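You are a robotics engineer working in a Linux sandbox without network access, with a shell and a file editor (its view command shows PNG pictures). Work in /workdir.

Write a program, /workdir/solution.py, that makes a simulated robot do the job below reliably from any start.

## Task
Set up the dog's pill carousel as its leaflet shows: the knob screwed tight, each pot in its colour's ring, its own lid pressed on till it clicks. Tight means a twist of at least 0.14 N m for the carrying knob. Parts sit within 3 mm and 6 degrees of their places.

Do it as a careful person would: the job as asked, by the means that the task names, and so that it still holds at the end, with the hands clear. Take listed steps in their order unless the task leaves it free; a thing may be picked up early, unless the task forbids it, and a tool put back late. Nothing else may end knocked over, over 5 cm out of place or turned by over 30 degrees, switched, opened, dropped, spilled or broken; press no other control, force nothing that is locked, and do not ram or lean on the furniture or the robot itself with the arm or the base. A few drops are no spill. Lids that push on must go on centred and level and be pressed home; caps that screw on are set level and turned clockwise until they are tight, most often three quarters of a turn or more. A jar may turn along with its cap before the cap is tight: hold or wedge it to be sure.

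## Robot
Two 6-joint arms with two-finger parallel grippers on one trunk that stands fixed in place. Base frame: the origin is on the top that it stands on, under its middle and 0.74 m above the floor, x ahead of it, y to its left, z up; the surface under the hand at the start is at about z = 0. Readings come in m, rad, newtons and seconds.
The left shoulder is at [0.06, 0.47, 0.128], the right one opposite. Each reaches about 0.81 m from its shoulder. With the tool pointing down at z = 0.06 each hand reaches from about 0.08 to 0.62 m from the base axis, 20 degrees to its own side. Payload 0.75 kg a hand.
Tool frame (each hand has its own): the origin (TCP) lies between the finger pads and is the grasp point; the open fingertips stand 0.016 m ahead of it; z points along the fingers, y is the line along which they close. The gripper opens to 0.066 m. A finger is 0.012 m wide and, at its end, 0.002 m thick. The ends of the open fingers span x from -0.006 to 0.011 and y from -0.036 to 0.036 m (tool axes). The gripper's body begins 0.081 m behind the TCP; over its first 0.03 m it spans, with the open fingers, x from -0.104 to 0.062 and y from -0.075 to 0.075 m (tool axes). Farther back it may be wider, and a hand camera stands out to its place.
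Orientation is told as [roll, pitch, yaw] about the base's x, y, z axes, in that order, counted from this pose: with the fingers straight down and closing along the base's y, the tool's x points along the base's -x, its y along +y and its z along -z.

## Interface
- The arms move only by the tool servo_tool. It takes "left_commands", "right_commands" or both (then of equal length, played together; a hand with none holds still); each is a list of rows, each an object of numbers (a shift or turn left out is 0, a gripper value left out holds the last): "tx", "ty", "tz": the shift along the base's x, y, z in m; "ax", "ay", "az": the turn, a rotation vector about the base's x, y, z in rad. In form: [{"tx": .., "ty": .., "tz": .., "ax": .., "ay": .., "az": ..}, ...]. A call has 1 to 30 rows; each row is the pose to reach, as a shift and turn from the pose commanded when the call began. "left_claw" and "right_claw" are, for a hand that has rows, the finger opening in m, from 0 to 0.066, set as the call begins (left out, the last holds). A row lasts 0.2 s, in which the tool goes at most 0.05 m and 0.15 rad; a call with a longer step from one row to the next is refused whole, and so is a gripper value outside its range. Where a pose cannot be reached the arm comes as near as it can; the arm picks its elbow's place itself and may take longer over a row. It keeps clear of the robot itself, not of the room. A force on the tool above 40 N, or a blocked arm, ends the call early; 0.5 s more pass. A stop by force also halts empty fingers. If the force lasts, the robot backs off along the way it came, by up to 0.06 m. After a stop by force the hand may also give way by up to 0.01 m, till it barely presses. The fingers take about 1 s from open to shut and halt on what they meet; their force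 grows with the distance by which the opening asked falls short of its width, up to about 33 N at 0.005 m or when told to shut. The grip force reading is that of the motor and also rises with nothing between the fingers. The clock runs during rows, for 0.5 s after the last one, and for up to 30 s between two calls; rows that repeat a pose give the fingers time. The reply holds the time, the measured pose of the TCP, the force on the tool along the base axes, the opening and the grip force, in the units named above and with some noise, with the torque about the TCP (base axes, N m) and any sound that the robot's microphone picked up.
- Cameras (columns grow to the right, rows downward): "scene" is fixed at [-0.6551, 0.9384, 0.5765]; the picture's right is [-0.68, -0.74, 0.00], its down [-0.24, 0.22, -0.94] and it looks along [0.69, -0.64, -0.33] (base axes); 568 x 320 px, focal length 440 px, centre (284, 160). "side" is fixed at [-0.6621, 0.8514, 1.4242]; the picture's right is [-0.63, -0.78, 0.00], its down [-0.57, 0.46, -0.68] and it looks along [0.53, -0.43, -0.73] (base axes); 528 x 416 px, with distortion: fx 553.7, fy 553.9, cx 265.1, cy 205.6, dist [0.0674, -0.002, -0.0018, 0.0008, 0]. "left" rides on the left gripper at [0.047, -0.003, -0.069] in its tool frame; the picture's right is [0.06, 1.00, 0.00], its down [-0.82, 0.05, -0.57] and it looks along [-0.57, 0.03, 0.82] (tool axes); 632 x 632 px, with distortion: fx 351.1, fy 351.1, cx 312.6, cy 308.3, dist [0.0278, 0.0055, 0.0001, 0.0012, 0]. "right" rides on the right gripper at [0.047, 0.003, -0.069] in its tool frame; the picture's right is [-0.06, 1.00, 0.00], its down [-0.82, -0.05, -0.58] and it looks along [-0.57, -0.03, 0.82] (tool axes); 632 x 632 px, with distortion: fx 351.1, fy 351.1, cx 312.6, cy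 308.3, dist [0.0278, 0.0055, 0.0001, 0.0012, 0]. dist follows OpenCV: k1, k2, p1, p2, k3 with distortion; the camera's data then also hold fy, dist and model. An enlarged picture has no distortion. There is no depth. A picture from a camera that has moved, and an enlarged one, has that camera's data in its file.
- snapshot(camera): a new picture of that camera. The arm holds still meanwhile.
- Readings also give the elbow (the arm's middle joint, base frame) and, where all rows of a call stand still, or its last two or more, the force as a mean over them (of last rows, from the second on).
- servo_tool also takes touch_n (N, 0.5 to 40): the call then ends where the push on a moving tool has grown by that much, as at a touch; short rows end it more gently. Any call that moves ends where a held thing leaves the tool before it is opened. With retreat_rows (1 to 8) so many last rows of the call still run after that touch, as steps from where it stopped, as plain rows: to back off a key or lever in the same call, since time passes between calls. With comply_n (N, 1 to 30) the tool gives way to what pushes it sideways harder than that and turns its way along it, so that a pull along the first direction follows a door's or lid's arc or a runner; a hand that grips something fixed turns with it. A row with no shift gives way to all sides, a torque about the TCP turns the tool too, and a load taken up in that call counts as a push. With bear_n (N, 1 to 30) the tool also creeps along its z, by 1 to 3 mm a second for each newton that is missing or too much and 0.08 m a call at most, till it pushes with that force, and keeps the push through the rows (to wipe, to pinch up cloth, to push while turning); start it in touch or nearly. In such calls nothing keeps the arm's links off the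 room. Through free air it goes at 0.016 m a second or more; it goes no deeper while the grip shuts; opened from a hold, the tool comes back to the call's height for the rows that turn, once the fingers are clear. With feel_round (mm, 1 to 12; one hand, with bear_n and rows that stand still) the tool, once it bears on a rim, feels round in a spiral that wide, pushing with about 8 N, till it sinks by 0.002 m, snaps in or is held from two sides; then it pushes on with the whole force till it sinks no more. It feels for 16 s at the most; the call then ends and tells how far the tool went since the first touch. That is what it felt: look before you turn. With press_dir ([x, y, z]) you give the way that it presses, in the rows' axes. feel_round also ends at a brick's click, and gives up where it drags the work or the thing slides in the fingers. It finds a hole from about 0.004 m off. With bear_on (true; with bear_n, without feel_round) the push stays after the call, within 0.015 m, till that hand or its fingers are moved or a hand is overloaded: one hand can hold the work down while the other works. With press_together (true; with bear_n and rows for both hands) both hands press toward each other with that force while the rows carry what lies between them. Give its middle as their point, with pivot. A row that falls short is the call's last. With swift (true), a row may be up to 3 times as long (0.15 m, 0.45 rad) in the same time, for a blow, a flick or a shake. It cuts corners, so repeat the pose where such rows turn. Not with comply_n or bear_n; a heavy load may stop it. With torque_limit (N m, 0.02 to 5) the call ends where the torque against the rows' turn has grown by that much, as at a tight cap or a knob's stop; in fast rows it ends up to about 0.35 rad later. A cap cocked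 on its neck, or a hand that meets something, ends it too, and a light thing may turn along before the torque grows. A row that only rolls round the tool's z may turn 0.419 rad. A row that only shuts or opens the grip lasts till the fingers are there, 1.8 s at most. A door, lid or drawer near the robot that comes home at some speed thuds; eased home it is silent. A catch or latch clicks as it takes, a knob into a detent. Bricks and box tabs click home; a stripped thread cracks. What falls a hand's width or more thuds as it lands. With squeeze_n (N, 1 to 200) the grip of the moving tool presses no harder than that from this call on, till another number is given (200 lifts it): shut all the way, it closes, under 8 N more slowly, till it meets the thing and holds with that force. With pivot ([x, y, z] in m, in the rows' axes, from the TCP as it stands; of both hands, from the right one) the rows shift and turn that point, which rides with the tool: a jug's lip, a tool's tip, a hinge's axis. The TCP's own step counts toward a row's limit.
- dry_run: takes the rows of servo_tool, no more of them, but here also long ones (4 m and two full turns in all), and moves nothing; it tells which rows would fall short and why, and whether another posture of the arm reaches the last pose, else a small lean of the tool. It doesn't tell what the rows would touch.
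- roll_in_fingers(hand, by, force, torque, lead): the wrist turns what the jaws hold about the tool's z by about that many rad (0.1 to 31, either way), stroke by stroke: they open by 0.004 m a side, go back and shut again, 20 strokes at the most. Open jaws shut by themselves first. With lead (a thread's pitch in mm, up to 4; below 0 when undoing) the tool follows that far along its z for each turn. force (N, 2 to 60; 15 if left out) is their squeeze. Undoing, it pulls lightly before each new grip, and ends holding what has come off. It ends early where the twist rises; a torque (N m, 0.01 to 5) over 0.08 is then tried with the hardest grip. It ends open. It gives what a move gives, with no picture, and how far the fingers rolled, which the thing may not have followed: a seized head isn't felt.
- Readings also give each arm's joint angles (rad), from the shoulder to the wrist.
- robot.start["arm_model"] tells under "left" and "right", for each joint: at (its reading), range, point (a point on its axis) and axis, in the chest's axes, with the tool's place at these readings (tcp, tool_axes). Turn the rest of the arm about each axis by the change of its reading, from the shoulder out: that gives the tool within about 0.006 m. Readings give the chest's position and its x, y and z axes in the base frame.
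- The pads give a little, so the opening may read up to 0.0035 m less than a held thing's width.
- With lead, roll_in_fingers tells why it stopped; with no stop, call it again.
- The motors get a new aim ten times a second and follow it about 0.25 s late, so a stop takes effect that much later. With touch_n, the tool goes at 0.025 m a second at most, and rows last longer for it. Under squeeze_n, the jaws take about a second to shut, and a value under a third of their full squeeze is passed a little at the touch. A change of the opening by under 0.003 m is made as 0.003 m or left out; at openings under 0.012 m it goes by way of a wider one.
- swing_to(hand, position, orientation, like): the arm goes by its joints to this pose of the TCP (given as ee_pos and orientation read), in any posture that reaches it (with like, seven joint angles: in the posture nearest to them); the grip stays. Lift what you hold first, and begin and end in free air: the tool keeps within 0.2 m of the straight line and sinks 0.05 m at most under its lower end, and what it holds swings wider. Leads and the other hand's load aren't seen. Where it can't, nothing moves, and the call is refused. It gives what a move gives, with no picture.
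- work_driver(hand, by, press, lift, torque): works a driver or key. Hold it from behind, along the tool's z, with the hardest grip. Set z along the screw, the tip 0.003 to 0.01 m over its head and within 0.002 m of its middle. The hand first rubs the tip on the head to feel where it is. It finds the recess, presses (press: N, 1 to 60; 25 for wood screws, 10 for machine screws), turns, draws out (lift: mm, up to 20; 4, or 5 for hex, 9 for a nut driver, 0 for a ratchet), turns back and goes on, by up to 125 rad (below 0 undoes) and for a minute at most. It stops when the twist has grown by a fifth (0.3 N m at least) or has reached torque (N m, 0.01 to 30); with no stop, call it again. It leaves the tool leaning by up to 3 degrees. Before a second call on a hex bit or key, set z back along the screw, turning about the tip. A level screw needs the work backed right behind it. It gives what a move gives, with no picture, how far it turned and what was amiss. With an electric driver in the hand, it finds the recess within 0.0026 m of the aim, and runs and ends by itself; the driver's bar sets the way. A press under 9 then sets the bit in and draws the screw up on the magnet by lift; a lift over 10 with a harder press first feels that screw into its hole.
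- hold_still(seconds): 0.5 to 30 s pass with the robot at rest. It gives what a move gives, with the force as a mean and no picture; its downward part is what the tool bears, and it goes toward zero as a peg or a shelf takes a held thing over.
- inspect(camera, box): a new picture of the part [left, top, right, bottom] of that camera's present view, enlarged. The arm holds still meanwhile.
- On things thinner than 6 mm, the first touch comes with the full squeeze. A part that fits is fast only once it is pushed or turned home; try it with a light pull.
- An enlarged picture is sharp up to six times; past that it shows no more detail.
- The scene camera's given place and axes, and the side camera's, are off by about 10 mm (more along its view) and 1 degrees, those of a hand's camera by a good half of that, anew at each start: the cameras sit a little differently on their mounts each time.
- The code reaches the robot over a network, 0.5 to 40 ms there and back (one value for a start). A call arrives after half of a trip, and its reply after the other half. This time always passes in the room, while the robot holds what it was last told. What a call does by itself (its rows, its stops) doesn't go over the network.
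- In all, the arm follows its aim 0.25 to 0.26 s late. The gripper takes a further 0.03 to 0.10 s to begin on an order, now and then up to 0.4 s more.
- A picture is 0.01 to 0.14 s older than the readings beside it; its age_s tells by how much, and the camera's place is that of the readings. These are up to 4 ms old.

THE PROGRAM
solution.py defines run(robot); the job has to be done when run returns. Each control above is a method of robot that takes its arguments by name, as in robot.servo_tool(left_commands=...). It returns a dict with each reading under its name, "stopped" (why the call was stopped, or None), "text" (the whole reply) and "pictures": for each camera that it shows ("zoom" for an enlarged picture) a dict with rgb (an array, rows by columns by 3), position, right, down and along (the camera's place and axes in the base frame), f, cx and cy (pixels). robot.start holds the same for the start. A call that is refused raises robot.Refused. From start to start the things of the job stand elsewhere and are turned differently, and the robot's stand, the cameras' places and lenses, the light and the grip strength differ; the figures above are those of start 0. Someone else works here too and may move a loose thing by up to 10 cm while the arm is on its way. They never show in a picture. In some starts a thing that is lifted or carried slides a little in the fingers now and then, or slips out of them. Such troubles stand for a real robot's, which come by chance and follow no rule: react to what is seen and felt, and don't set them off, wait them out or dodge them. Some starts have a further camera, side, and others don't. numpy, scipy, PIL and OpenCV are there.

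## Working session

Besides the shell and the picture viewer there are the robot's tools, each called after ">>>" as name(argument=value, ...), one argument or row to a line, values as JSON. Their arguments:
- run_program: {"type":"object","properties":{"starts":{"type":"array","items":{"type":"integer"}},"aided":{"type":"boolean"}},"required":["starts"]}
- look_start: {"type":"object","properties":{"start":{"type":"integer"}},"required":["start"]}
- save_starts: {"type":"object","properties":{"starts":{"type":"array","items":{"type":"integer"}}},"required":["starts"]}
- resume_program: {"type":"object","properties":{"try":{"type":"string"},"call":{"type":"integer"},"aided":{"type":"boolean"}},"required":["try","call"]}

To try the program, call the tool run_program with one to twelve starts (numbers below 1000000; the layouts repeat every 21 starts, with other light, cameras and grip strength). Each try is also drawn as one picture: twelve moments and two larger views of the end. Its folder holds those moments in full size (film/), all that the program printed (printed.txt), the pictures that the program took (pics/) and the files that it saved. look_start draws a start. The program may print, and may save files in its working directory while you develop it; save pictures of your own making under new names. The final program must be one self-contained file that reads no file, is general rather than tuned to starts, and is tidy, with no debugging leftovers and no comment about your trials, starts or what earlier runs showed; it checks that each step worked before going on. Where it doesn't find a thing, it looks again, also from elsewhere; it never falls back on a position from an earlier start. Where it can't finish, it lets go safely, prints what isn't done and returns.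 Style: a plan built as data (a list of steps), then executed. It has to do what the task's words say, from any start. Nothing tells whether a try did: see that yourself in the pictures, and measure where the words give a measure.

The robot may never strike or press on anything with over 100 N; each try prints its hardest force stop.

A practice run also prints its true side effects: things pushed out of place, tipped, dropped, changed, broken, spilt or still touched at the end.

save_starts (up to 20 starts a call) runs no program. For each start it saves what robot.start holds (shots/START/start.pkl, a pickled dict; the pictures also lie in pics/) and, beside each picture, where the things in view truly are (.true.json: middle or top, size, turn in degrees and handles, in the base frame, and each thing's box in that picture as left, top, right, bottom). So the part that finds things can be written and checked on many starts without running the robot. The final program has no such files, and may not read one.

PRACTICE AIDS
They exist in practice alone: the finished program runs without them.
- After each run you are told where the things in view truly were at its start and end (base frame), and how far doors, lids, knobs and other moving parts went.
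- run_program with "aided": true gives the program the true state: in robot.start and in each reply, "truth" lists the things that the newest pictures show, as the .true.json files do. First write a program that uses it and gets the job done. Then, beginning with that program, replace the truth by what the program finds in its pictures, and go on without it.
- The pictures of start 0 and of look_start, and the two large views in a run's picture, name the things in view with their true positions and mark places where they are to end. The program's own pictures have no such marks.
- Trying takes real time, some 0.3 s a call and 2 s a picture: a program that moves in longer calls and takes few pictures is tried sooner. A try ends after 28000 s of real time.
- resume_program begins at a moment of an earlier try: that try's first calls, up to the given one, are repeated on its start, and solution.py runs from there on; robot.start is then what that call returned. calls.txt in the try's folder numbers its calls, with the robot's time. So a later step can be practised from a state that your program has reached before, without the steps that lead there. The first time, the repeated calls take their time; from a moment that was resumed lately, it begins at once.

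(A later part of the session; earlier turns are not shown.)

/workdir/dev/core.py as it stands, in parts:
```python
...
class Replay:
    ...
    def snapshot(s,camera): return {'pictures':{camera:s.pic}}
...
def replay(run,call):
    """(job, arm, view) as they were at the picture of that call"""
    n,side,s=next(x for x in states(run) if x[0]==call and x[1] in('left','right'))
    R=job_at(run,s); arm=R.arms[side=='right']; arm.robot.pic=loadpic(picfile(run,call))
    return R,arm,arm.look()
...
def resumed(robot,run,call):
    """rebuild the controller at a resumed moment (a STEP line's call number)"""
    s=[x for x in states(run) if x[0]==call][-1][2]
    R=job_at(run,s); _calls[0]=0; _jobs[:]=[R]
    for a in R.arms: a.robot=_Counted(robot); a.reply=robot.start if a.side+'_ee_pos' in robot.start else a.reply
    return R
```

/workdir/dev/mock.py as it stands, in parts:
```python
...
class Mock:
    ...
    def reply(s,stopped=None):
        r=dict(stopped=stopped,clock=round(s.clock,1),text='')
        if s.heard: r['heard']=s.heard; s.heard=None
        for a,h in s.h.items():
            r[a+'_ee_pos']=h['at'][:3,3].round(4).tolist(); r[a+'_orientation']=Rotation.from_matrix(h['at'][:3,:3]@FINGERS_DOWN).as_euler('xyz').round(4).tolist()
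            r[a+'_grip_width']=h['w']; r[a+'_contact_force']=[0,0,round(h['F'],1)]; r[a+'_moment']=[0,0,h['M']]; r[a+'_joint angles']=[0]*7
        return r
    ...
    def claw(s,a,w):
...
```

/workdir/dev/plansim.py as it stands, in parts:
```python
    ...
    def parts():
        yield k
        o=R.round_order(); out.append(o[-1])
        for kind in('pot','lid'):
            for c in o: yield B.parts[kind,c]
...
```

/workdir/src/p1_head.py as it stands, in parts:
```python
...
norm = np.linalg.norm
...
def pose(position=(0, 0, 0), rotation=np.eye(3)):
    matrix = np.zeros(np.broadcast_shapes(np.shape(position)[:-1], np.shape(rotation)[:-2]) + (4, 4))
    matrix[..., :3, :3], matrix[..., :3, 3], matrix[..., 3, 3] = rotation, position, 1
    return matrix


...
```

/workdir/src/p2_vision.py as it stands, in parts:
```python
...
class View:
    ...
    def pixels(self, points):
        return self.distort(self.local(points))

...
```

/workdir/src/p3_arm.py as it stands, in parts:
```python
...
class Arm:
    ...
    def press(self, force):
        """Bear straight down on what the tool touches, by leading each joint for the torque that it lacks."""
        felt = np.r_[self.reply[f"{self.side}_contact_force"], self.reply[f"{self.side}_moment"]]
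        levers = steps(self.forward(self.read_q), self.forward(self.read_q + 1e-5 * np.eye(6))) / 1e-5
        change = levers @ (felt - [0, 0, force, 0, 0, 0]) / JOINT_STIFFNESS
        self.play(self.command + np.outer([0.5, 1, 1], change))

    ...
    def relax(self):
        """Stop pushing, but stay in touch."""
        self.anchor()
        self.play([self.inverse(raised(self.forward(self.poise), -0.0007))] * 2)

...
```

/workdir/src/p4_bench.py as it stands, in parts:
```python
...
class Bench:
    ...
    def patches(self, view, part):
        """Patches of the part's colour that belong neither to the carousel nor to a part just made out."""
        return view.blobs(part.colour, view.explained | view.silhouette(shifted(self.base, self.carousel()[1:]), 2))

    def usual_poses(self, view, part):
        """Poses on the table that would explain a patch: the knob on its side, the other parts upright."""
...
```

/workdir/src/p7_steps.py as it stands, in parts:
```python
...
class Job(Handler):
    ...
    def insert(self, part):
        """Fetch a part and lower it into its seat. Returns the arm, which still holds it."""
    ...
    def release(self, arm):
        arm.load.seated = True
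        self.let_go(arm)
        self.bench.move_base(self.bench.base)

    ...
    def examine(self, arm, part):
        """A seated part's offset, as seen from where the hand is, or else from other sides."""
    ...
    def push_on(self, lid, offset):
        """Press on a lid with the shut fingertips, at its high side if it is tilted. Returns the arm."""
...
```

View /workdir/dev/t.png

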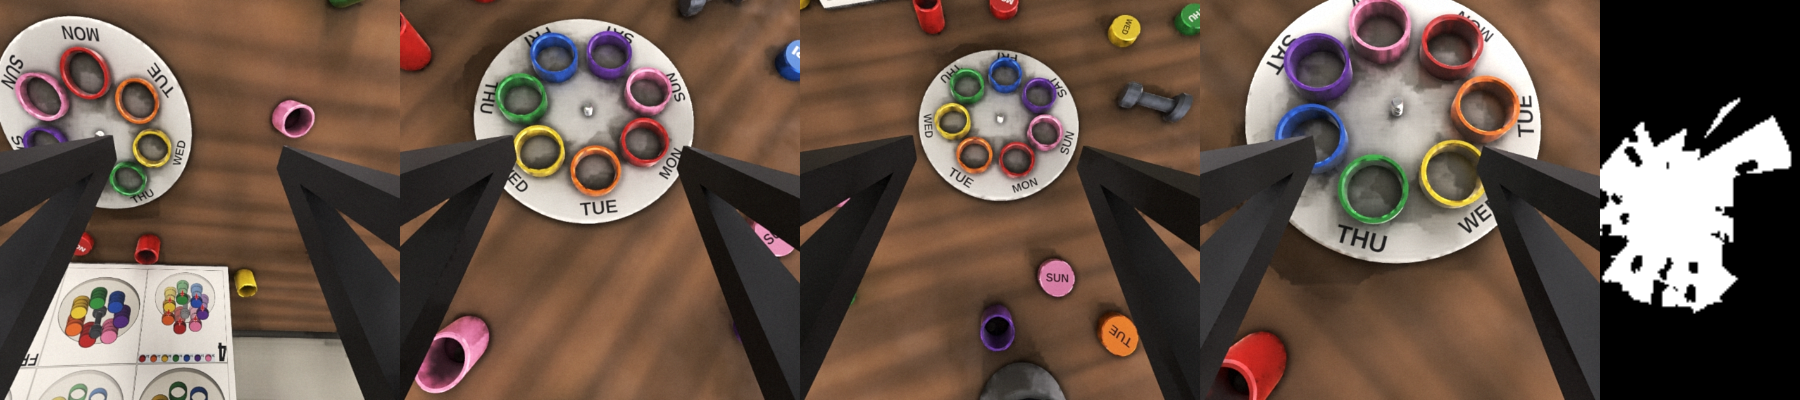

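```bash
cd /workdir/dev; f=../runs/030_start55/out.txt; n=$(grep -n "STEP press the red lid on" $f | head -1 | cut -d: -f1); sed -n "$((n+14)),$((n+62))p" $f | cut -c1-170; echo; f=../runs/030_start51/out.txt; n=$(grep -n "STEP press the purple lid on" $f | head -1 | cut -d: -f1); sed -n "$((n+16)),$((n+50))p" $f | cut -c1-170
```

```text
  over [ 1.6  0.1 22.7]
  #607  held 0.75 0.76 67 [ -0.6   0.2  -0.6   3.4 -15.8  -0. ] 0.041
  base 0.58 658 [ 0.2 -0.1  0.1 -0.2 -0.8  0.1]
    settle [ 0.2  1.2 -0. ] 1.1
    settle [0.2 0.4 0.2] 0.6
  over [ 0.2  0.4 12.2]
  enter [ 0.6 -0.3  2.4] [0.2, -0.2, 2.1]
  rest [ 0.7 -0.1  2. ] [1.0, 2.5, 2.9]
  press 12 [ 0.5  0.1 -0.8] [0.8, 0.5, 12.9] [-0.07, 0.0, 0.0]
  press 16 [ 0.5  0.3 -0.8] [0.6, 0.6, 15.8] [-0.09, 0.02, 0.03]
  press 20 [ 0.6  0.1 -0.9] [2.4, 1.7, 18.1] [0.01, 0.02, -0.06]
  press 24 [ 0.9  0.7 -1.5] [-0.6, 0.4, 20.6] [-0.02, -0.02, -0.09]
  before [ 263.2 -119.7   65.7]
  !! right 1028.7 snap None [ 1.05  0.46  1.59 -0.03  1.11 -1.66]
  let go [ 263.2 -119.5   66.1] [-0.2 -0.1  0.3  0.  -1.   2. ] 0.052
  lifted [-0.3  1.3  2.5 -5.8 -1.4  1.3]
  #619  base 0.58 724 [-0.   0.1 -0.2  2.2  0.8 -0.6]
  seat the red lid 0.94 78 [-0.4 -0.   1.5  0.6  1.3 -0. ] True
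  #621  base 0.6 794 [ 0.1 -0.1  0.1  1.4  0.4 -1.2]
    settle [0.8 0.7 1.4] 1.7
    settle [-0.2 -0.4 -1.6] 1.6
    settle [-0.2 -0.4  1. ] 1.1
    settle [-0.1  0.5  1.2] 1.3
    settle [-0.4  0.1 -1.3] 1.4
    settle [0.6 0.5 0.7] 1.0
  press 10 [-0.4 -0.7 -0.2] [0.7, 1.9, 10.5] [0.06, -0.08, -0.02]
  press 16 [-0.3 -0.4 -0.3] [0.7, 0.6, 16.2] [-0.06, -0.02, 0.01]
  press 22 [-0.2 -0.4 -0.3] [0.6, 0.5, 20.3] [-0.03, 0.05, -0.04]
  press 27 [-0.2 -0.4 -0.3] [1.0, 2.6, 25.5] [-0.04, -0.07, -0.03]
  press 32 [ 0.  -0.2 -0.4] [1.7, 0.6, 28.7] [-0.08, -0.02, -0.04]
  press 36 [ 0.  -0.  -0.5] [0.2, 1.2, 36.0] [-0.03, -0.02, -0.03]
  #639  base 0.62 825 [ 0.1 -0.2 -0.1  0.6  0.2  0.6]
  seat the red lid 0.93 71 [-0.1  0.   1.5  1.5 -2.6 -0. ] True
TROUBLE press the red lid on the red lid is not home 1056.9 
STEP press the red lid on 639
  anchor False None [ 4.7 -8.2  7.3 -1.2  2.9  3.7]
  anchor False None [ 0.8 -0.5  0.4 -1.5 -5.7  0.2]
  #643  found base [ 0.205 -0.12   0.   ] 0.61
  #645  base 0.59 852 [-0.1 -0.2  0.   1.9  1.8 -2.6]
  seat the red lid 0.95 78 [-0.1  0.   1.7  0.8  3.7  0. ] True
  #647  base 0.6 858 [-0.2  0.4  0.5  1.4  0.7 -0.7]
    settle [0.  0.4 0.5] 0.6
  press 10 [-0.1 -0.3 -0.2] [0.7, 2.6, 11.4] [-0.04, -0.01, -0.07]
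  press 16 [ 0.2 -0.  -0.3] [0.1, 0.8, 14.1] [-0.06, -0.03, 0.07]
  press 22 [ 0.2 -0.3 -0.2] [0.2, -0.9, 18.7] [0.08, -0.06, -0.03]
  press 27 [ 0.3 -0.5 -0.3] [1.8, 3.7, 27.5] [0.02, 0.02, -0.04]
  press 32 [ 0.6 -0.2 -0.3] [-0.7, -0.1, 30.4] [-0.09, -0.07, 0.04]
  press 36 [ 0.5  0.1 -0.4] [-0.6, 1.0, 34.9] [0.02, -0.14, -0.08]
  #660  base 0.61 820 [-0.  -0.1 -0.2 -0.1 -0.4 -0.3]

  over [-0.1  0.2 22.3]
  #534  held 0.66 0.68 74 [ 0.1  0.1  0.2 -1.  26.4  0. ] 0.041
  base 0.65 707 [ 0.1  0.3  0.3 -0.6  1.3  0.4]
    settle [0.1 0.6 0.7] 0.9
    settle [-0.3  1.3 -0.6] 1.4
    settle [ 0.1 -0.7 -0.3] 0.9
    settle [-0.5  1.1  1.4] 1.9
    settle [-0.2 -0.3  0.1] 0.4
  over [-0.2 -0.3 12.1]
  enter [0.1 0.1 2.6] [0.6, -0.1, 1.8]
  rest [0.5 0.9 1.3] [-2.2, -1.4, 5.9]
  press 12 [-0.  -0.7  0.1] [2.4, 4.6, 12.3] [-0.05, -0.06, 0.05]
  press 16 [ 0.2 -0.2  0.1] [-1.5, -2.2, 12.2] [-0.18, 0.03, 0.0]
  press 20 [-0.1 -1.  -0.1] [1.4, 4.0, 17.6] [-0.04, -0.03, 0.05]
  press 24 [ 0.2 -0.9 -1.7] [-0.3, 0.7, 20.0] [-0.11, -0.07, 0.0]
  before [299.   10.5  63.2]
  !! right 969.2 snap None [1.06 0.89 0.87 0.09 1.39 0.47]
  let go [298.8   9.9  63.8] [ 0.3 -0.1 -0.1  0.   1.   0.1] 0.05
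  lifted [ 1.2 -0.6  2.9 -1.4 -1.1 -0.8]
  #550  base 0.59 748 [-0.2 -0.3 -0.2  0.1  0.2 -0.9]
  seat the purple lid 0.84 86 [ 0.5  0.1  1.2 16.7 24.2  0. ] True
  #553  base 0.66 682 [ -0.5   1.6  -0.3  -0.7  -1.4 -12.6]
    settle [ 0.   1.7 -5.5] 5.8
    settle [ 1.6 -0.   1.7] 2.4
    settle [0.8 0.7 1.2] 1.6
    settle [ 0.6 -0.2  0.2] 0.6
  press 10 [ 0.   0.3 -0.1] [-0.8, 0.3, 6.4] [-0.07, 0.01, -0.02]
  press 16 [-0.4  0.8 -0.1] [3.2, -3.3, 15.1] [-0.08, -0.07, -0.06]
  press 22 [-0.7  0.6 -0.2] [1.2, -2.1, 19.8] [0.15, 0.2, 0.02]
  press 27 [-0.8  0.5 -0.3] [1.8, -2.5, 24.9] [0.12, 0.1, 0.0]
  press 32 [-1.   0.7 -0.5] [2.0, -2.7, 31.4] [0.13, 0.24, 0.01]
  press 36 [-0.9  0.3 -0.6] [1.0, -2.8, 37.6] [0.3, 0.35, -0.02]
  #569  base 0.64 741 [ 0.3  0.1  0.2 -1.  -2.  -0.6]
  seat the purple lid 1.0 71 [ -0.1  -0.8   1.8 -11.5  17.9  -0. ] True
TROUBLE press the purple lid on the purple lid is not home 1001.8 
```

```bash
cd /workdir/dev; cat > pr.py <<'EOF'
import sys,re,glob
num=lambda s:[float(x) for x in re.findall(r'-?\d+\.?\d*',s)]
for r in sys.argv[1:]:
  for f in sorted(glob.glob(f'/workdir/runs/{r}*/out.txt')):
    print(f.split('/')[-2]); cur=None
    for l in open(f):
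        l=re.sub(r'#\d+','',l).strip(); k=l.split(' ')[0]
        if k=='STEP':
            if cur and 'lid on' in cur[:30]: print(cur[:230])
            cur=l[15:].split(' ')[0].ljust(7)+'lid on' if 'lid on' in l else None
        elif cur:
            v=num(l)
            if k=='rest': cur+=f' r{v[2]:.1f}({v[5]:.0f})'
            elif k=='press': cur+=f' {v[3]:.1f}({v[6]:.0f})'
            elif 'snap' in l: cur+=' *'
            elif k=='before': z=v[2]; cur+=' |'
            elif k=='let': cur+=f' up{v[2]-z:.1f}'
            elif k=='seat': cur+=f' seat{v[4]:.1f}'
EOF
python pr.py 030_start55 030_start51 030_start45 030_start44 030_start53 | sed 's/lid on//' | awk '!/^[a-z]+ +seat/'
```

```text
030_start55
blue    r1.9(7) * -1.2(10) | up0.0 seat0.4
purple  r1.4(6) -0.3(13) * -1.1(12) | up0.2 seat-1.9
pink    r1.6(6) -0.5(12) -0.6(13) * -1.8(17) | up0.1 seat0.7
red     r2.0(3) -0.8(13) -0.8(16) -0.9(18) -1.5(21) | * up0.4 seat1.5 -0.2(10) -0.3(16) -0.3(20) -0.3(26) -0.4(29) -0.5(36) seat1.5
orange  r1.5(8) -0.1(11) * -0.8(12) | up0.1 seat0.5
yellow  r1.6(7) -0.1(12) -0.2(15) * -0.9(18) | up0.0 seat0.6
green   r1.3(5) -0.2(14) -0.2(14) -0.5(17) -1.9(21) | * up0.4 seat1.5 -0.3(12) -0.3(14) -0.3(21) -0.4(28) -0.4(30) -0.5(36) seat1.1
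030_start51
purple  r1.3(6) 0.1(12) 0.1(12) -0.1(18) -1.7(20) | * up0.6 seat1.2 -0.1(6) -0.1(15) -0.2(20) -0.3(25) -0.5(31) -0.6(38) seat1.8
pink    | up0.1 r2.1(4) -0.8(12) * -1.8(15) | up0.5 seat0.6
red     | up0.9 r1.2(8) -0.1(10) * -1.2(14) | up0.5 seat-1.8
orange  | up0.0 r1.8(4) -0.4(13) -0.7(12) -1.0(19) -1.1(21) | up1.3 seat2.0 -2.0(12) -2.1(14) -2.4(20) * -3.5(24) seat0.4
yellow  r1.4(5) -0.4(11) -0.4(11) * -2.1(18) | up0.4 seat-1.2
green   r0.5(6) -0.3(15) -0.4(15) -0.5(16) * -3.2(20) | up3.8 seat-1.6
blue    r1.4(6) -0.2(11) -0.4(15) * -1.5(17) | up0.6 seat-1.7
030_start45
blue    r1.6(6) -0.2(10) -0.3(14) -0.4(18) * -2.5(19) | up0.2 seat0.9
purple  r1.7(7) -0.2(11) -0.3(14) -0.4(16) * -1.5(23) | up0.3 seat-1.9
pink    r1.4(7) -0.3(13) * -1.4(16) | up0.5 seat0.6
red     r8.2(7) r6.4(1) r1.3(8) -0.2(10) -0.9(14) * -1.6(18) | up0.6 seat0.6
orange  r4.9(7) r1.0(10) 0.1(8) -0.3(12) -0.4(17) * -2.0(21) | up0.4 seat0.9
yellow  r1.6(6) -0.2(11) -0.3(14) -0.4(18) * -2.1(20) | up0.2 seat0.2
green   r1.7(4) -0.4(11) -0.6(16) -0.5(18) * -1.8(20) | up0.2 seat0.3
030_start44
blue    r1.2(6) -0.3(13) -0.4(15) * -1.5(18) | up0.3 seat0.5
purple  r1.3(6) -0.2(11) -0.3(13) * -1.5(17) | up0.5 seat-1.8
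pink    r2.1(9) 0.0(11) 0.0(14) -0.2(16) * -1.0(24) | up0.2 seat0.7
red     r1.8(8) 0.1(10) -0.1(13) * -1.2(19) | up0.3 seat0.4
orange  r1.5(8) -0.1(11) -0.3(14) -0.4(17) * -1.4(21) | up0.8 seat-0.2
yellow  r2.0(5) -0.3(11) -0.4(15) -0.5(17) -0.7(21) | up0.7 seat1.6 0.0(9) -0.2(14) -0.5(18) * -1.4(24) seat0.2
green   r1.8(6) -0.5(13) -0.4(12) * -1.5(17) | up0.5 seat0.3
030_start53
purple  r2.2(8) -0.1(10) -0.4(13) -0.6(20) * -1.5(22) | up0.1 seat-1.9
pink    r1.5(8) -0.1(8) -0.4(16) -0.4(18) * -1.4(22) | up0.3 seat0.9
red     r1.8(7) -0.3(13) -0.4(13) -0.8(18) * -1.8(21) | up0.3 seat0.2
orange  r1.7(5) -0.2(12) -0.3(14) -0.4(17) * -1.6(22) | up0.3 seat0.2
yellow  r1.2(4) -0.4(11) -0.6(13) * -1.7(17) | up0.3 seat0.4
green   r1.2(11) 0.0(9) -0.2(14) * -1.2(16) | up0.6 seat0.6
blue    r5.7(7) r0.7(7) -0.8(11) -0.9(12) * -4.1(16) | up0.4 seat0.4
```

```bash
cd /workdir/dev; sed -n '606,620p' ../runs/030_start55/calls.txt | cut -c1-260; cat build.py; ls
```

```text
606 1016.5 s servo_tool
607 1016.5 s snapshot
608 1018.0 s servo_tool
609 1019.3 s servo_tool
610 1020.6 s servo_tool
611 1021.8 s servo_tool
612 1022.9 s servo_tool
613 1024.0 s servo_tool
614 1025.1 s servo_tool
615 1026.2 s servo_tool
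616 1027.1 s servo_tool
617 1028.7 s servo_tool
618 1030.8 s servo_tool
619 1030.8 s snapshot
620 1032.7 s servo_tool
"""build.py [final]: concatenate src into solution.py; the dev build keeps the log lines"""
import glob,re,sys,ast
final=len(sys.argv)>1
text='\n\n\n'.join(open(f).read().strip('\n') for f in sorted(glob.glob('/workdir/src/p*.py')))+'\n'
if final:
    text=''.join(l for l in text.splitlines(True) if not re.search(r'(^|\W)log\(',l))
else:
    text+='\n\n'+open('/workdir/dev/hooks.py').read()
ast.parse(text)
open('/workdir/solution.py','w').write(text)
print(len(text.splitlines()),'lines; longest',max(map(len,text.splitlines())))
__pycache__
a.txt
b.txt
bench0.py
bench1.py
bench2.py
build.py
cache_a1fb8993.pkl
cases.pkl
coll.py
colstat.py
core.py
crops.pkl
crops.py
crops2.py
dry1.py
dry2.py
dry3.py
dry4.py
dry5.py
dry6.py
dry7.py
dry8.py
e1.py
e2.py
e30.py
e31.py
e32.py
ed.py
fitbase0.py
fr.py
fr2.py
hooks.py
ins.py
ins2.py
k3.py
k4.py
keys.py
kin0.py
knob_state.pkl
lay2.py
lay3.py
layouts.png
layouts.py
leads.py
lib0.py
m24.txt
m39.txt
m_left.png
m_right.png
m_scene.png
m_side.png
mm.sh
mo
mock.py
model0.py
mont.py
ov.py
p2_old.py
parts0.py
plansim.py
plot.py
poses0.pkl
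poses0.py
pp.py
pr.py
ps1.txt
ps2.txt
show.py
stiff0.py
stiff1.py
t.png
t.py
t1.py
t2.py
t3.py
t4.py
testcal.py
top.txt
vis0.py
```

```bash
cd /workdir; cat > solution.py <<'EOF'
import sys; sys.path.insert(0,'/workdir/dev')
from core import *
def run(robot):
    R=resumed(robot,'030_start55',607); arm=R.arms[1]; arm.command=arm.poise; arm.adrift=False
    def show(tag):
        r=robot.snapshot(camera='right'); p=arm.pose[:3,3]
        T=[t for t in r['truth'] if norm(np.array(t.get('middle',t.get('centre')))[:2]-[.262,-.123])<.01]
        print(tag,(p*1000).round(1),arm.reply['right_contact_force'],arm.reply['right_moment'],arm.width,arm.reply.get('heard'),[{k:v for k,v in t.items() if k not in('box','size')} for t in T])
    show('start')
    arm.reply=robot.hold_still(seconds=2); show('held')
    for f in (26,29,32):
        arm.press(f); show(f)
    arm.adrift=True; arm.relax(); show('relaxed')
    arm.claw(0.052); show('open')
EOF
```

```text
(no output)
```

>>> resume_program(
  try="030_start55",
  call=615,
  aided=true,
)

```text
start 55: the program ran to its end; ended at 1036 s after 14 calls; force stops 0; side effects: pill pot orange is still touched; picture: runs/031_start55/film.png
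truly, at the start (base frame, m): pill carousel base middle [0.2, -0.12, 0.016], turned -91.0 degrees; day pot middle [0.352, 0.049, 0.017], turned -21.0 degrees; day pot middle [0.326, 0.134, 0.017], turned 154.0 degrees; day pot middle [0.154, 0.112, 0.017], turned -23.0 degrees; day pot middle [0.24, 0.171, 0.017], turned 50.0 degrees; day pot middle [0.21, 0.045, 0.017], turned 82.0 degrees; day pot middle [0.019, 0.153, 0.017], turned -47.0 degrees; day pot middle [0.384, -0.107, 0.017], turned -155.0 degrees; day lid middle [0.385, -0.281, 0.006], turned 114.0 degrees; day lid middle [0.129, -0.584, 0.006], turned -61.0 degrees; day lid middle [0.244, -0.343, 0.006], turned -171.0 degrees; day lid middle [0.305, -0.487, 0.006], turned 66.0 degrees; day lid middle [0.401, -0.405, 0.006], turned 179.0 degrees; day lid middle [0.309, -0.401, 0.006], turned 82.0 degrees; day lid middle [0.163, -0.358, 0.006], turned -88.0 degrees; carrying knob middle [0.214, -0.444, 0.017], turned -114.0 degrees
truly, at the end (base frame, m): pill carousel base middle [0.201, -0.122, 0.016], turned -92.0 degrees; day pot middle [0.261, -0.124, 0.037], turned 83.0 degrees; day pot middle [0.237, -0.171, 0.038], turned -168.0 degrees; day pot middle [0.186, -0.18, 0.037], turned -34.0 degrees; day pot middle [0.145, -0.147, 0.037], turned 38.0 degrees; day pot middle [0.146, -0.094, 0.037], turned -9.0 degrees; day pot middle [0.189, -0.062, 0.037], turned -69.0 degrees; day pot middle [0.24, -0.075, 0.037], turned -27.0 degrees; day lid middle [0.261, -0.124, 0.053], turned 114.0 degrees; day lid middle [0.129, -0.584, 0.006], turned -61.0 degrees; day lid middle [0.244, -0.343, 0.006], turned -171.0 degrees; day lid middle [0.305, -0.487, 0.006], turned 66.0 degrees; day lid middle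 [0.146, -0.094, 0.051], turned 178.0 degrees; day lid middle [0.189, -0.062, 0.051], turned -29.0 degrees; day lid middle [0.24, -0.075, 0.051], turned 70.0 degrees; carrying knob middle [0.201, -0.122, 0.06], turned -6.0 degrees
start [ 263.2 -119.8   65.6] [0.1, 1.0, 20.5] [-0.02, 0.0, -0.07] 0.041 None [{'name': 'day pot', 'centre': [0.262, -0.123, 0.037], 'yaw': 80.0, 'tilt': 0, 'foot_top_z': [0.02, 0.054]}, {'name': 'day lid', 'centre': [0.262, -0.123, 0.052], 'yaw': 121.0, 'tilt': 1, 'foot_top_z': [0.045, 0.058]}]
held [ 263.5 -119.5   65.4] [1.0, -0.1, 19.8] [0.0, -0.02, -0.1] 0.041 None [{'name': 'day pot', 'centre': [0.262, -0.123, 0.037], 'yaw': 80.0, 'tilt': 0, 'foot_top_z': [0.02, 0.054]}, {'name': 'day lid', 'centre': [0.262, -0.123, 0.052], 'yaw': 121.0, 'tilt': 1, 'foot_top_z': [0.045, 0.058]}]
26 [ 263.4 -120.5   62.9] [1.1, 1.2, 20.4] [0.09, -0.09, 0.02] 0.041 None [{'name': 'day pot', 'centre': [0.262, -0.123, 0.037], 'yaw': 80.0, 'tilt': 0, 'foot_top_z': [0.019, 0.054]}, {'name': 'day lid', 'centre': [0.262, -0.124, 0.052], 'yaw': 121.0, 'tilt': 1, 'foot_top_z': [0.045, 0.058]}]
29 [ 263.4 -121.3   56.6] [2.1, 5.8, 18.6] [0.05, -0.05, 0.02] 0.0403 None [{'name': 'day pot', 'centre': [0.262, -0.124, 0.037], 'yaw': 79.0, 'tilt': 1, 'foot_top_z': [0.019, 0.054]}, {'name': 'day lid', 'centre': [0.261, -0.124, 0.052], 'yaw': 114.0, 'tilt': 0, 'foot_top_z': [0.046, 0.058]}]
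32 [ 262.9 -121.9   48.5] [0.8, 3.0, 19.5] [-0.24, 0.18, 0.01] 0.0374 None [{'name': 'day pot', 'centre': [0.261, -0.124, 0.037], 'yaw': 82.0, 'tilt': 2, 'foot_top_z': [0.02, 0.055]}, {'name': 'day lid', 'centre': [0.26, -0.125, 0.053], 'yaw': 114.0, 'tilt': 1, 'foot_top_z': [0.046, 0.06]}]
relaxed [ 263.2 -121.6   48.7] [-0.7, -3.2, -0.7] [0.09, 0.0, 0.03] 0.0374 None [{'name': 'day pot', 'centre': [0.261, -0.124, 0.038], 'yaw': 82.0, 'tilt': 2, 'foot_top_z': [0.02, 0.055]}, {'name': 'day lid', 'centre': [0.261, -0.125, 0.053], 'yaw': 114.0, 'tilt': 1, 'foot_top_z': [0.047, 0.06]}]
open [ 264.7 -119.6   50.2] [0.1, 0.6, 1.6] [-0.03, 0.04, 0.0] 0.0518 None [{'name': 'day pot', 'centre': [0.261, -0.124, 0.037], 'yaw': 83.0, 'tilt': 0, 'foot_top_z': [0.02, 0.054]}, {'name': 'day lid', 'centre': [0.261, -0.124, 0.053], 'yaw': 114.0, 'tilt': 0, 'foot_top_z': [0.046, 0.059]}]
```

```bash
cd /workdir; cat > solution.py <<'EOF'
import sys; sys.path.insert(0,'/workdir/dev')
from core import *
def run(robot):
    R=resumed(robot,'030_start55',607); arm=R.arms[1]; arm.command=arm.poise; arm.adrift=False
    def show(tag):
        r=robot.snapshot(camera='right'); p=arm.pose[:3,3]
        T=[t for t in r['truth'] if norm(np.array(t.get('middle',t.get('centre')))[:2]-[.262,-.123])<.01]
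        print(tag,(p*1000).round(1),arm.reply['right_contact_force'],arm.reply['right_moment'],arm.width,arm.reply.get('heard'),arm.heard.strip(),[(t['centre'],t['tilt'],t['foot_top_z']) for t in T])
    show('start'); lid=arm.load
    for f in (12,16,20):
        arm.press(f); show(f)
    arm.adrift=True
    R.release(arm); show('released')
    off=R.examine(arm,lid); print(off.round(4))
    R.push_on(lid,off); show('pushed'); print(R.examine(arm,lid).round(4))
EOF
```

```text
(no output)
```

>>> resume_program(
  try="030_start55",
  call=611,
  aided=true,
)

```text
start 55: the program ran to its end; ended at 1049 s after 28 calls; force stops 0; side effects: none; picture: runs/032_start55/film.png
truly, at the start (base frame, m): pill carousel base middle [0.2, -0.12, 0.016], turned -91.0 degrees; day pot middle [0.352, 0.049, 0.017], turned -21.0 degrees; day pot middle [0.326, 0.134, 0.017], turned 154.0 degrees; day pot middle [0.154, 0.112, 0.017], turned -23.0 degrees; day pot middle [0.24, 0.171, 0.017], turned 50.0 degrees; day pot middle [0.21, 0.045, 0.017], turned 82.0 degrees; day pot middle [0.019, 0.153, 0.017], turned -47.0 degrees; day pot middle [0.384, -0.107, 0.017], turned -155.0 degrees; day lid middle [0.385, -0.281, 0.006], turned 114.0 degrees; day lid middle [0.129, -0.584, 0.006], turned -61.0 degrees; day lid middle [0.244, -0.343, 0.006], turned -171.0 degrees; day lid middle [0.305, -0.487, 0.006], turned 66.0 degrees; day lid middle [0.401, -0.405, 0.006], turned 179.0 degrees; day lid middle [0.309, -0.401, 0.006], turned 82.0 degrees; day lid middle [0.163, -0.358, 0.006], turned -88.0 degrees; carrying knob middle [0.214, -0.444, 0.017], turned -114.0 degrees
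truly, at the end (base frame, m): pill carousel base middle [0.201, -0.121, 0.016], turned -91.0 degrees; day pot middle [0.262, -0.123, 0.037], turned 80.0 degrees; day pot middle [0.237, -0.17, 0.037], turned -168.0 degrees; day pot middle [0.186, -0.18, 0.037], turned -34.0 degrees; day pot middle [0.145, -0.147, 0.037], turned 38.0 degrees; day pot middle [0.146, -0.094, 0.037], turned -9.0 degrees; day pot middle [0.189, -0.062, 0.037], turned -69.0 degrees; day pot middle [0.24, -0.075, 0.037], turned -27.0 degrees; day lid middle [0.262, -0.123, 0.051], turned 121.0 degrees; day lid middle [0.129, -0.584, 0.006], turned -61.0 degrees; day lid middle [0.244, -0.343, 0.006], turned -171.0 degrees; day lid middle [0.305, -0.487, 0.006], turned 66.0 degrees; day lid middle [0.146, -0.094, 0.051], turned 178.0 degrees; day lid middle [0.189, -0.062, 0.051], turned -29.0 degrees; day lid middle [0.24, -0.075, 0.051], turned 70.0 degrees; carrying knob middle [0.201, -0.121, 0.06], turned -6.0 degrees
start [ 262.4 -120.5   66.9] [1.6, 3.4, 3.5] [0.1, -0.06, -0.03] 0.041 None  [([0.261, -0.124, 0.037], 1, [0.02, 0.055]), ([0.261, -0.124, 0.053], 1, [0.046, 0.06])]
12 [ 262.9 -120.2   66.3] [1.1, 0.0, 13.2] [-0.08, 0.06, -0.03] 0.041 None  [([0.261, -0.123, 0.037], 0, [0.02, 0.054]), ([0.261, -0.123, 0.052], 1, [0.045, 0.059])]
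16 [ 263.2 -120.    66.2] [0.3, -0.3, 14.3] [0.04, 0.0, -0.01] 0.041 None  [([0.262, -0.123, 0.037], 1, [0.02, 0.054]), ([0.262, -0.123, 0.052], 1, [0.045, 0.059])]
20 [ 263.3 -120.4   66.1] [0.7, 0.7, 18.1] [0.04, -0.05, 0.03] 0.041 None  [([0.262, -0.123, 0.037], 0, [0.019, 0.054]), ([0.262, -0.124, 0.052], 1, [0.045, 0.059])]
released [ 263.5 -121.3  108.1] [0.5, 0.0, -2.2] [0.01, -0.03, -0.05] 0.0518 None  [([0.262, -0.123, 0.037], 0, [0.02, 0.054]), ([0.262, -0.124, 0.053], 0, [0.046, 0.059])]
[ 0.0008  0.0002  0.0018  0.0013 -0.0034 -0.    ]
pushed [ 264.9 -119.8  118.9] [1.2, 1.4, -2.0] [0.01, -0.05, 0.03] 0.0659 None snap [([0.262, -0.123, 0.037], 0, [0.02, 0.054]), ([0.262, -0.123, 0.051], 0, [0.045, 0.058])]
[ 0.0001  0.0002  0.0003 -0.0013 -0.0027 -0.    ]
```

```bash
cd /workdir; grep -E "press|!!" runs/032_start55/out.txt
```

```text
  press 10 [-0.  -0.  -0.4] [1.3, 2.0, 11.4] [0.08, -0.01, -0.03]
  press 16 [ 0.1  0.5 -0.4] [0.5, 0.3, 13.3] [-0.04, 0.01, 0.03]
  press 22 [ 0.1  0.4 -0.5] [0.5, 2.1, 20.0] [0.01, -0.02, -0.02]
  !! right 1043.7 snap None [ 1.04  0.45  1.57 -0.03  1.15 -1.33]
  press 27 [ 0.1  0.6 -1.5] [-0.2, -0.2, 24.7] [0.06, -0.08, 0.02]
```

```bash
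cd /workdir; python dev/build.py; cd dev; for s in 62 57; do f=../runs/030_start$s/out.txt; for n in $(grep -n "TROUBLE.*over its place" $f | cut -d: -f1); do sed -n "$((n-14)),$((n))p" $f | cut -c1-140; echo; done; done
```

```text
1874 lines; longest 342
    settle [ 0.1 -0.  -1.8] 1.8
    settle [0.4 1.1 2.4] 2.7
    settle [-0.3  0.7  0.1] 0.7
  over [-0.3  0.7 15.1]
  enter [1.1 1.5 8.3] [1.7, 1.0, 1.8]
  rest [1.2 1.6 2. ] [1.9, 3.3, 7.0]
  #358  held 0.83 0.8 46 [  0.3  -0.1   0.2   0.1 -13.2  -0. ] 0.0338
  base 0.57 688 [-0.1 -0.3  0.2  0.1  0.3 -1.8]
    settle [0.2 0.5 2. ] 2.1
    settle [-0.3 -0.6 -1.3] 1.5
    settle [2.1 1.8 2.5] 3.8
    settle [ 0.6  0.2 -2.8] 2.9
    settle [-0.6 -2.1  5.2] 5.6
  over [-0.6 -2.1 20.2]
TROUBLE seat the red pot the red pot does not get over its place 679.4 

  #623  refit 0.8 123 [-0.5  1.3 -0.2  0.2  0.1 -0. ]
  #625  held 0.9 0.92 123 [ 0.  -0.   0.1  0.  -5.5 -0. ] 0.041
  #627  held 0.51 0.67 88 [-0.2  0.2 -0.2  6.3 29.3  0. ] 0.041
  base 0.65 568 [ 0.1 -0.1  0.1 -6.6 -0.9  2.2]
    settle [ 0.3  0.6 -1.9] 2.0
  over [ 0.3  0.6 19.1]
  #629  held 0.69 0.78 78 [ 0.1  0.   0.5 -3.  -9.2  0. ] 0.041
  base 0.59 654 [ 0.1  0.2  0.2  0.5  0.2 -1.1]
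    settle [-0.6 -0.1 -3. ] 3.1
    settle [ 0.  -0.4 -3.3] 3.4
    settle [-0.5 -0.4  1.2] 1.4
    settle [-1.5 -1.4 -2.1] 2.9
    settle [0.1 1.1 5.2] 5.3
  over [ 0.1  1.1 17.2]
TROUBLE press the purple lid on the purple lid does not get over its place 1058.4 

    settle [0.2 0.2 0.1] 0.3
  over [ 0.2  0.2 12.1]
  enter [1.  0.6 4.5] [6.0, 6.3, 1.0]
  rest [4.4 4.5 2.7] [1.6, 2.2, 5.9]
  #717  held 0.13 0.86 86 [  1.    0.8   1.4   1.2 104.1   0. ] 0.0409
  SLID
  base 0.56 630 [-0.2 -0.2 -0.3  0.4 -0.3  1.3]
    settle [0.5 0.4 1.8] 2.0
    settle [0.4 0.3 5.2] 5.2
    settle [ 0.9  0.6 -0.7] 1.3
    settle [0.2 0.4 0.7] 0.9
  bias [-0.001 -0.001  0.029  0.    -0.019 -0.004]
    settle [ 0.6 -0.2  5.2] 5.2
  over [ 0.6 -0.2 17.2]
TROUBLE press the pink lid on the pink lid does not get over its place 1184.3 

  #465  held 0.97 0.98 111 [-0.3  0.1 -0.   1.2 30.  -0. ] 0.0349
  #467  held 0.97 0.99 79 [-0.5  0.2  0.2 -3.2 22.8  0. ] 0.0349
  base 0.8 605 [ 0.5  0.2 -0.2 -4.2  1.9  1.4]
    settle [ 0.8  0.5 -3.1] 3.2
    settle [1.1 0.7 0.5] 1.4
  over [ 1.1  0.7 24.5]
  #470  held 0.97 1.0 59 [-0.6  0.4  0.4 -1.5 -4.6  0. ] 0.0349
  base 0.79 579 [-0.2  0.3 -0.  -0.1  0.7  0.5]
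    settle [ 0.7 -0.2  3.1] 3.2
    settle [-0.9 -0.6  3.2] 3.4
    settle [-1.3  0.1 -0.6] 1.5
    settle [-0.4  0.1 -5.6] 5.6
    settle [ 0.4 -1.7  5.4] 5.7
  over [ 0.4 -1.7 20.4]
TROUBLE seat the green pot the green pot does not get over its place 875.9 
```

```bash
cd /workdir/dev; for s in 50 58; do f=../runs/030_start$s/out.txt; n=$(grep -n "STEP have the base" $f | head -1 | cut -d: -f1); sed -n "$((n-1)),$((n+22))p" $f | sed 's/\[(.*the knob/../' | cut -c1-200; echo; done
```

```text
  #65  #67  #69  #71  #73  #76  #78  #80  #82  #84[ 0.223  -0.0686  0.    ] ..', [0.225, -0.438, 0.017])]
STEP have the base within reach 84
STEP screw the knob tight 84
  ideal right 0.0
the knob relay right 0.11 lean 1.0 at [ 0.225 -0.438  0.016] to [ 0.467 -0.502  0.072] q [[0.16, 0.39, 2.02, 0.02, 1.34, 0.02], [0.34, 0.54, 1.81, -1.14, 1.18, 2.26]] t 179.7
  #88  refit 0.0 208 [ 0.  0.  0. -0. -0.  0.]
TROUBLE screw the knob tight the knob is not where it was 200.3 
STEP screw the knob tight 88
  anchor False None [-1.1 -0.7  1.3  1.9 -3.6 -5.1]
  anchor False None [0.2 0.1 0.8 0.1 0.1 0.1]
  #94  found base [ 0.223 -0.068  0.   ] 0.77
  #96  #98  #100  #102  #104  #106  #108  #110  #113  #115  #117  #119  #121TROUBLE screw the knob tight the knob is not to be seen 257.9 
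STEP screw the knob tight 121
  anchor False None [ 0.1 -1.8  0.3  0.  -0.5  1.2]
  anchor False None [-3.1 -3.   4.5  0.  -1.5 -1. ]
  #126  found base [ 0.223 -0.068  0.   ] 0.73
  #128  found the knob [ 0.21  -0.506  0.017] [ 0.94  0.34 -0.04] 0.87
  ideal right 0.0
the knob relay right 0.1 lean 1.0 at [ 0.21  -0.506  0.016] to [ 0.465 -0.576  0.072] q [[0.05, 0.32, 2.12, -0.18, 1.29, -0.2], [-0.67, 0.56, 1.78, 1.15, 1.17, -2.24]] t 271.1
  #131  refit 0.84 207 [ 1.1  1.7 -0.3  8.2  1.7  0. ]
    settle [ 0.3 -0.3 -0.2] 0.4
  #134  refit 0.66 253 [ 0.4 -0.2 -0.1 -3.6  1.1  0. ]
    settle [-1.3  0.4 -0. ] 1.3
    settle [-0.7  0.5 -1. ] 1.3

  #55  #57  #59  #61  #63  #66  #68  #70  #72  #74  #76  #78  #80  #82  #84  #87  #89  #91  #93  #95[ 0.3762 -0.0685  0.    ] ..', None)]
STEP have the base within reach 95
STEP screw the knob tight 95
  #98  #100  #102  #104  #106  #109  #111  #113  #115  #117TROUBLE screw the knob tight the knob is not to be seen 233.7 
STEP screw the knob tight 117
  anchor False None [ 0.7  1.6  3.2 -0.   0.2 -2.3]
  anchor False None [ 0.   0.2 -1.2 -0.   1.  -0.1]
  #121  found base [ 0.376 -0.068  0.   ] 0.77
  #124  #126  #128  #130  #132  #135  #137  #139  #141  #143TROUBLE screw the knob tight the knob is not to be seen 271.5 
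STEP screw the knob tight 143
  anchor False None [-0.   1.5  3.7  2.  -2.1 -1.1]
  anchor False None [-0.3  0.3 -0.7 -0.2  0.4 -0.4]
  #147  found base [ 0.376 -0.068 -0.   ] 0.76
  #150  #152  #154  #156  #158  #161  #163  #165  #167  #169  found the knob [ 0.198 -0.395  0.016] [ 0.98  0.19 -0.04] 0.85
  ideal right 0.0
the knob relay right 0.1 lean 1.0 at [ 0.198 -0.395  0.016] to [ 0.403 -0.236  0.072] q [[0.35, 0.35, 2.08, 0.09, 1.32, 0.11], [1.02, 0.55, 1.79, -1.16, 1.16, 2.25]] t 306.1
  #172  refit 0.65 233 [ 0.8 -0.2  1.   3.9  2.1  0. ]
    settle [0.4 0.1 0. ] 0.4
  #175  refit 0.54 249 [ 0.1  0.1  0.4  0.6  1.  -0. ]
    settle [-0.5 -0.4 -0.4] 0.8
  at grip [ 0.2 -0.3  0.7  4.5  5.2  0.6] 0.062
  #178  refit 0.48 196 [ 0.2  0.  -1.1 -9.4  1.2 -0. ]
  #180  held 0.48 0.6 196 [-2.3  0.2 -0.4  2.3 17.6  0. ] 0.0289
  #182  held 0.35 0.81 196 [-5.1  0.4  0.3  6.6 79.3  0. ] 0.0289
```

```bash
cd /workdir/dev; cat > t.py <<'EOF'
from core import *
ims=[]
for run,calls,kp in (('030_start58',(55,57,59,61,109,111),[.198,-.398,.016]),('030_start50',(96,98,100,102,104,128),[.21,-.506,.017])):
    row=[]
    for c in calls:
        R,arm,v=replay(run,c); im=(v.image[:,:,::-1]*255).astype(np.uint8).copy()
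        u=v.pixels(np.array([kp]))[0]; cv2.circle(im,tuple(int(x) for x in u),8,(0,255,255),2)
        k=R.bench.parts['knob','grey']
        for b in R.bench.patches(v,k): cv2.drawContours(im,cv2.findContours(b,cv2.RETR_EXTERNAL,cv2.CHAIN_APPROX_SIMPLE)[0],-1,(255,0,255),2)
        print(run,c,arm.side,u.round(),len(list(R.bench.usual_poses(v,k))))
        row.append(cv2.resize(im,(330,330)))
    ims.append(np.hstack(row))
cv2.imwrite('t.png',np.vstack(ims))
EOF
python t.py | grep -v pic
```

```text
030_start58 55 right [446.  83.] 2
030_start58 57 right [333. -94.] 2
030_start58 59 right [ 144. -351.] 0
030_start58 61 right [255. 122.] 0
030_start58 109 right [451.  93.] 2
030_start58 111 right [ 368. -151.] 0
030_start50 96 right [312.  95.] 2
030_start50 98 right [224. 185.] 0
030_start50 100 right [284. 278.] 2
030_start50 102 right [302. 208.] 4
030_start50 104 right [214.  -2.] 0
030_start50 128 right [309.  92.] 4
```

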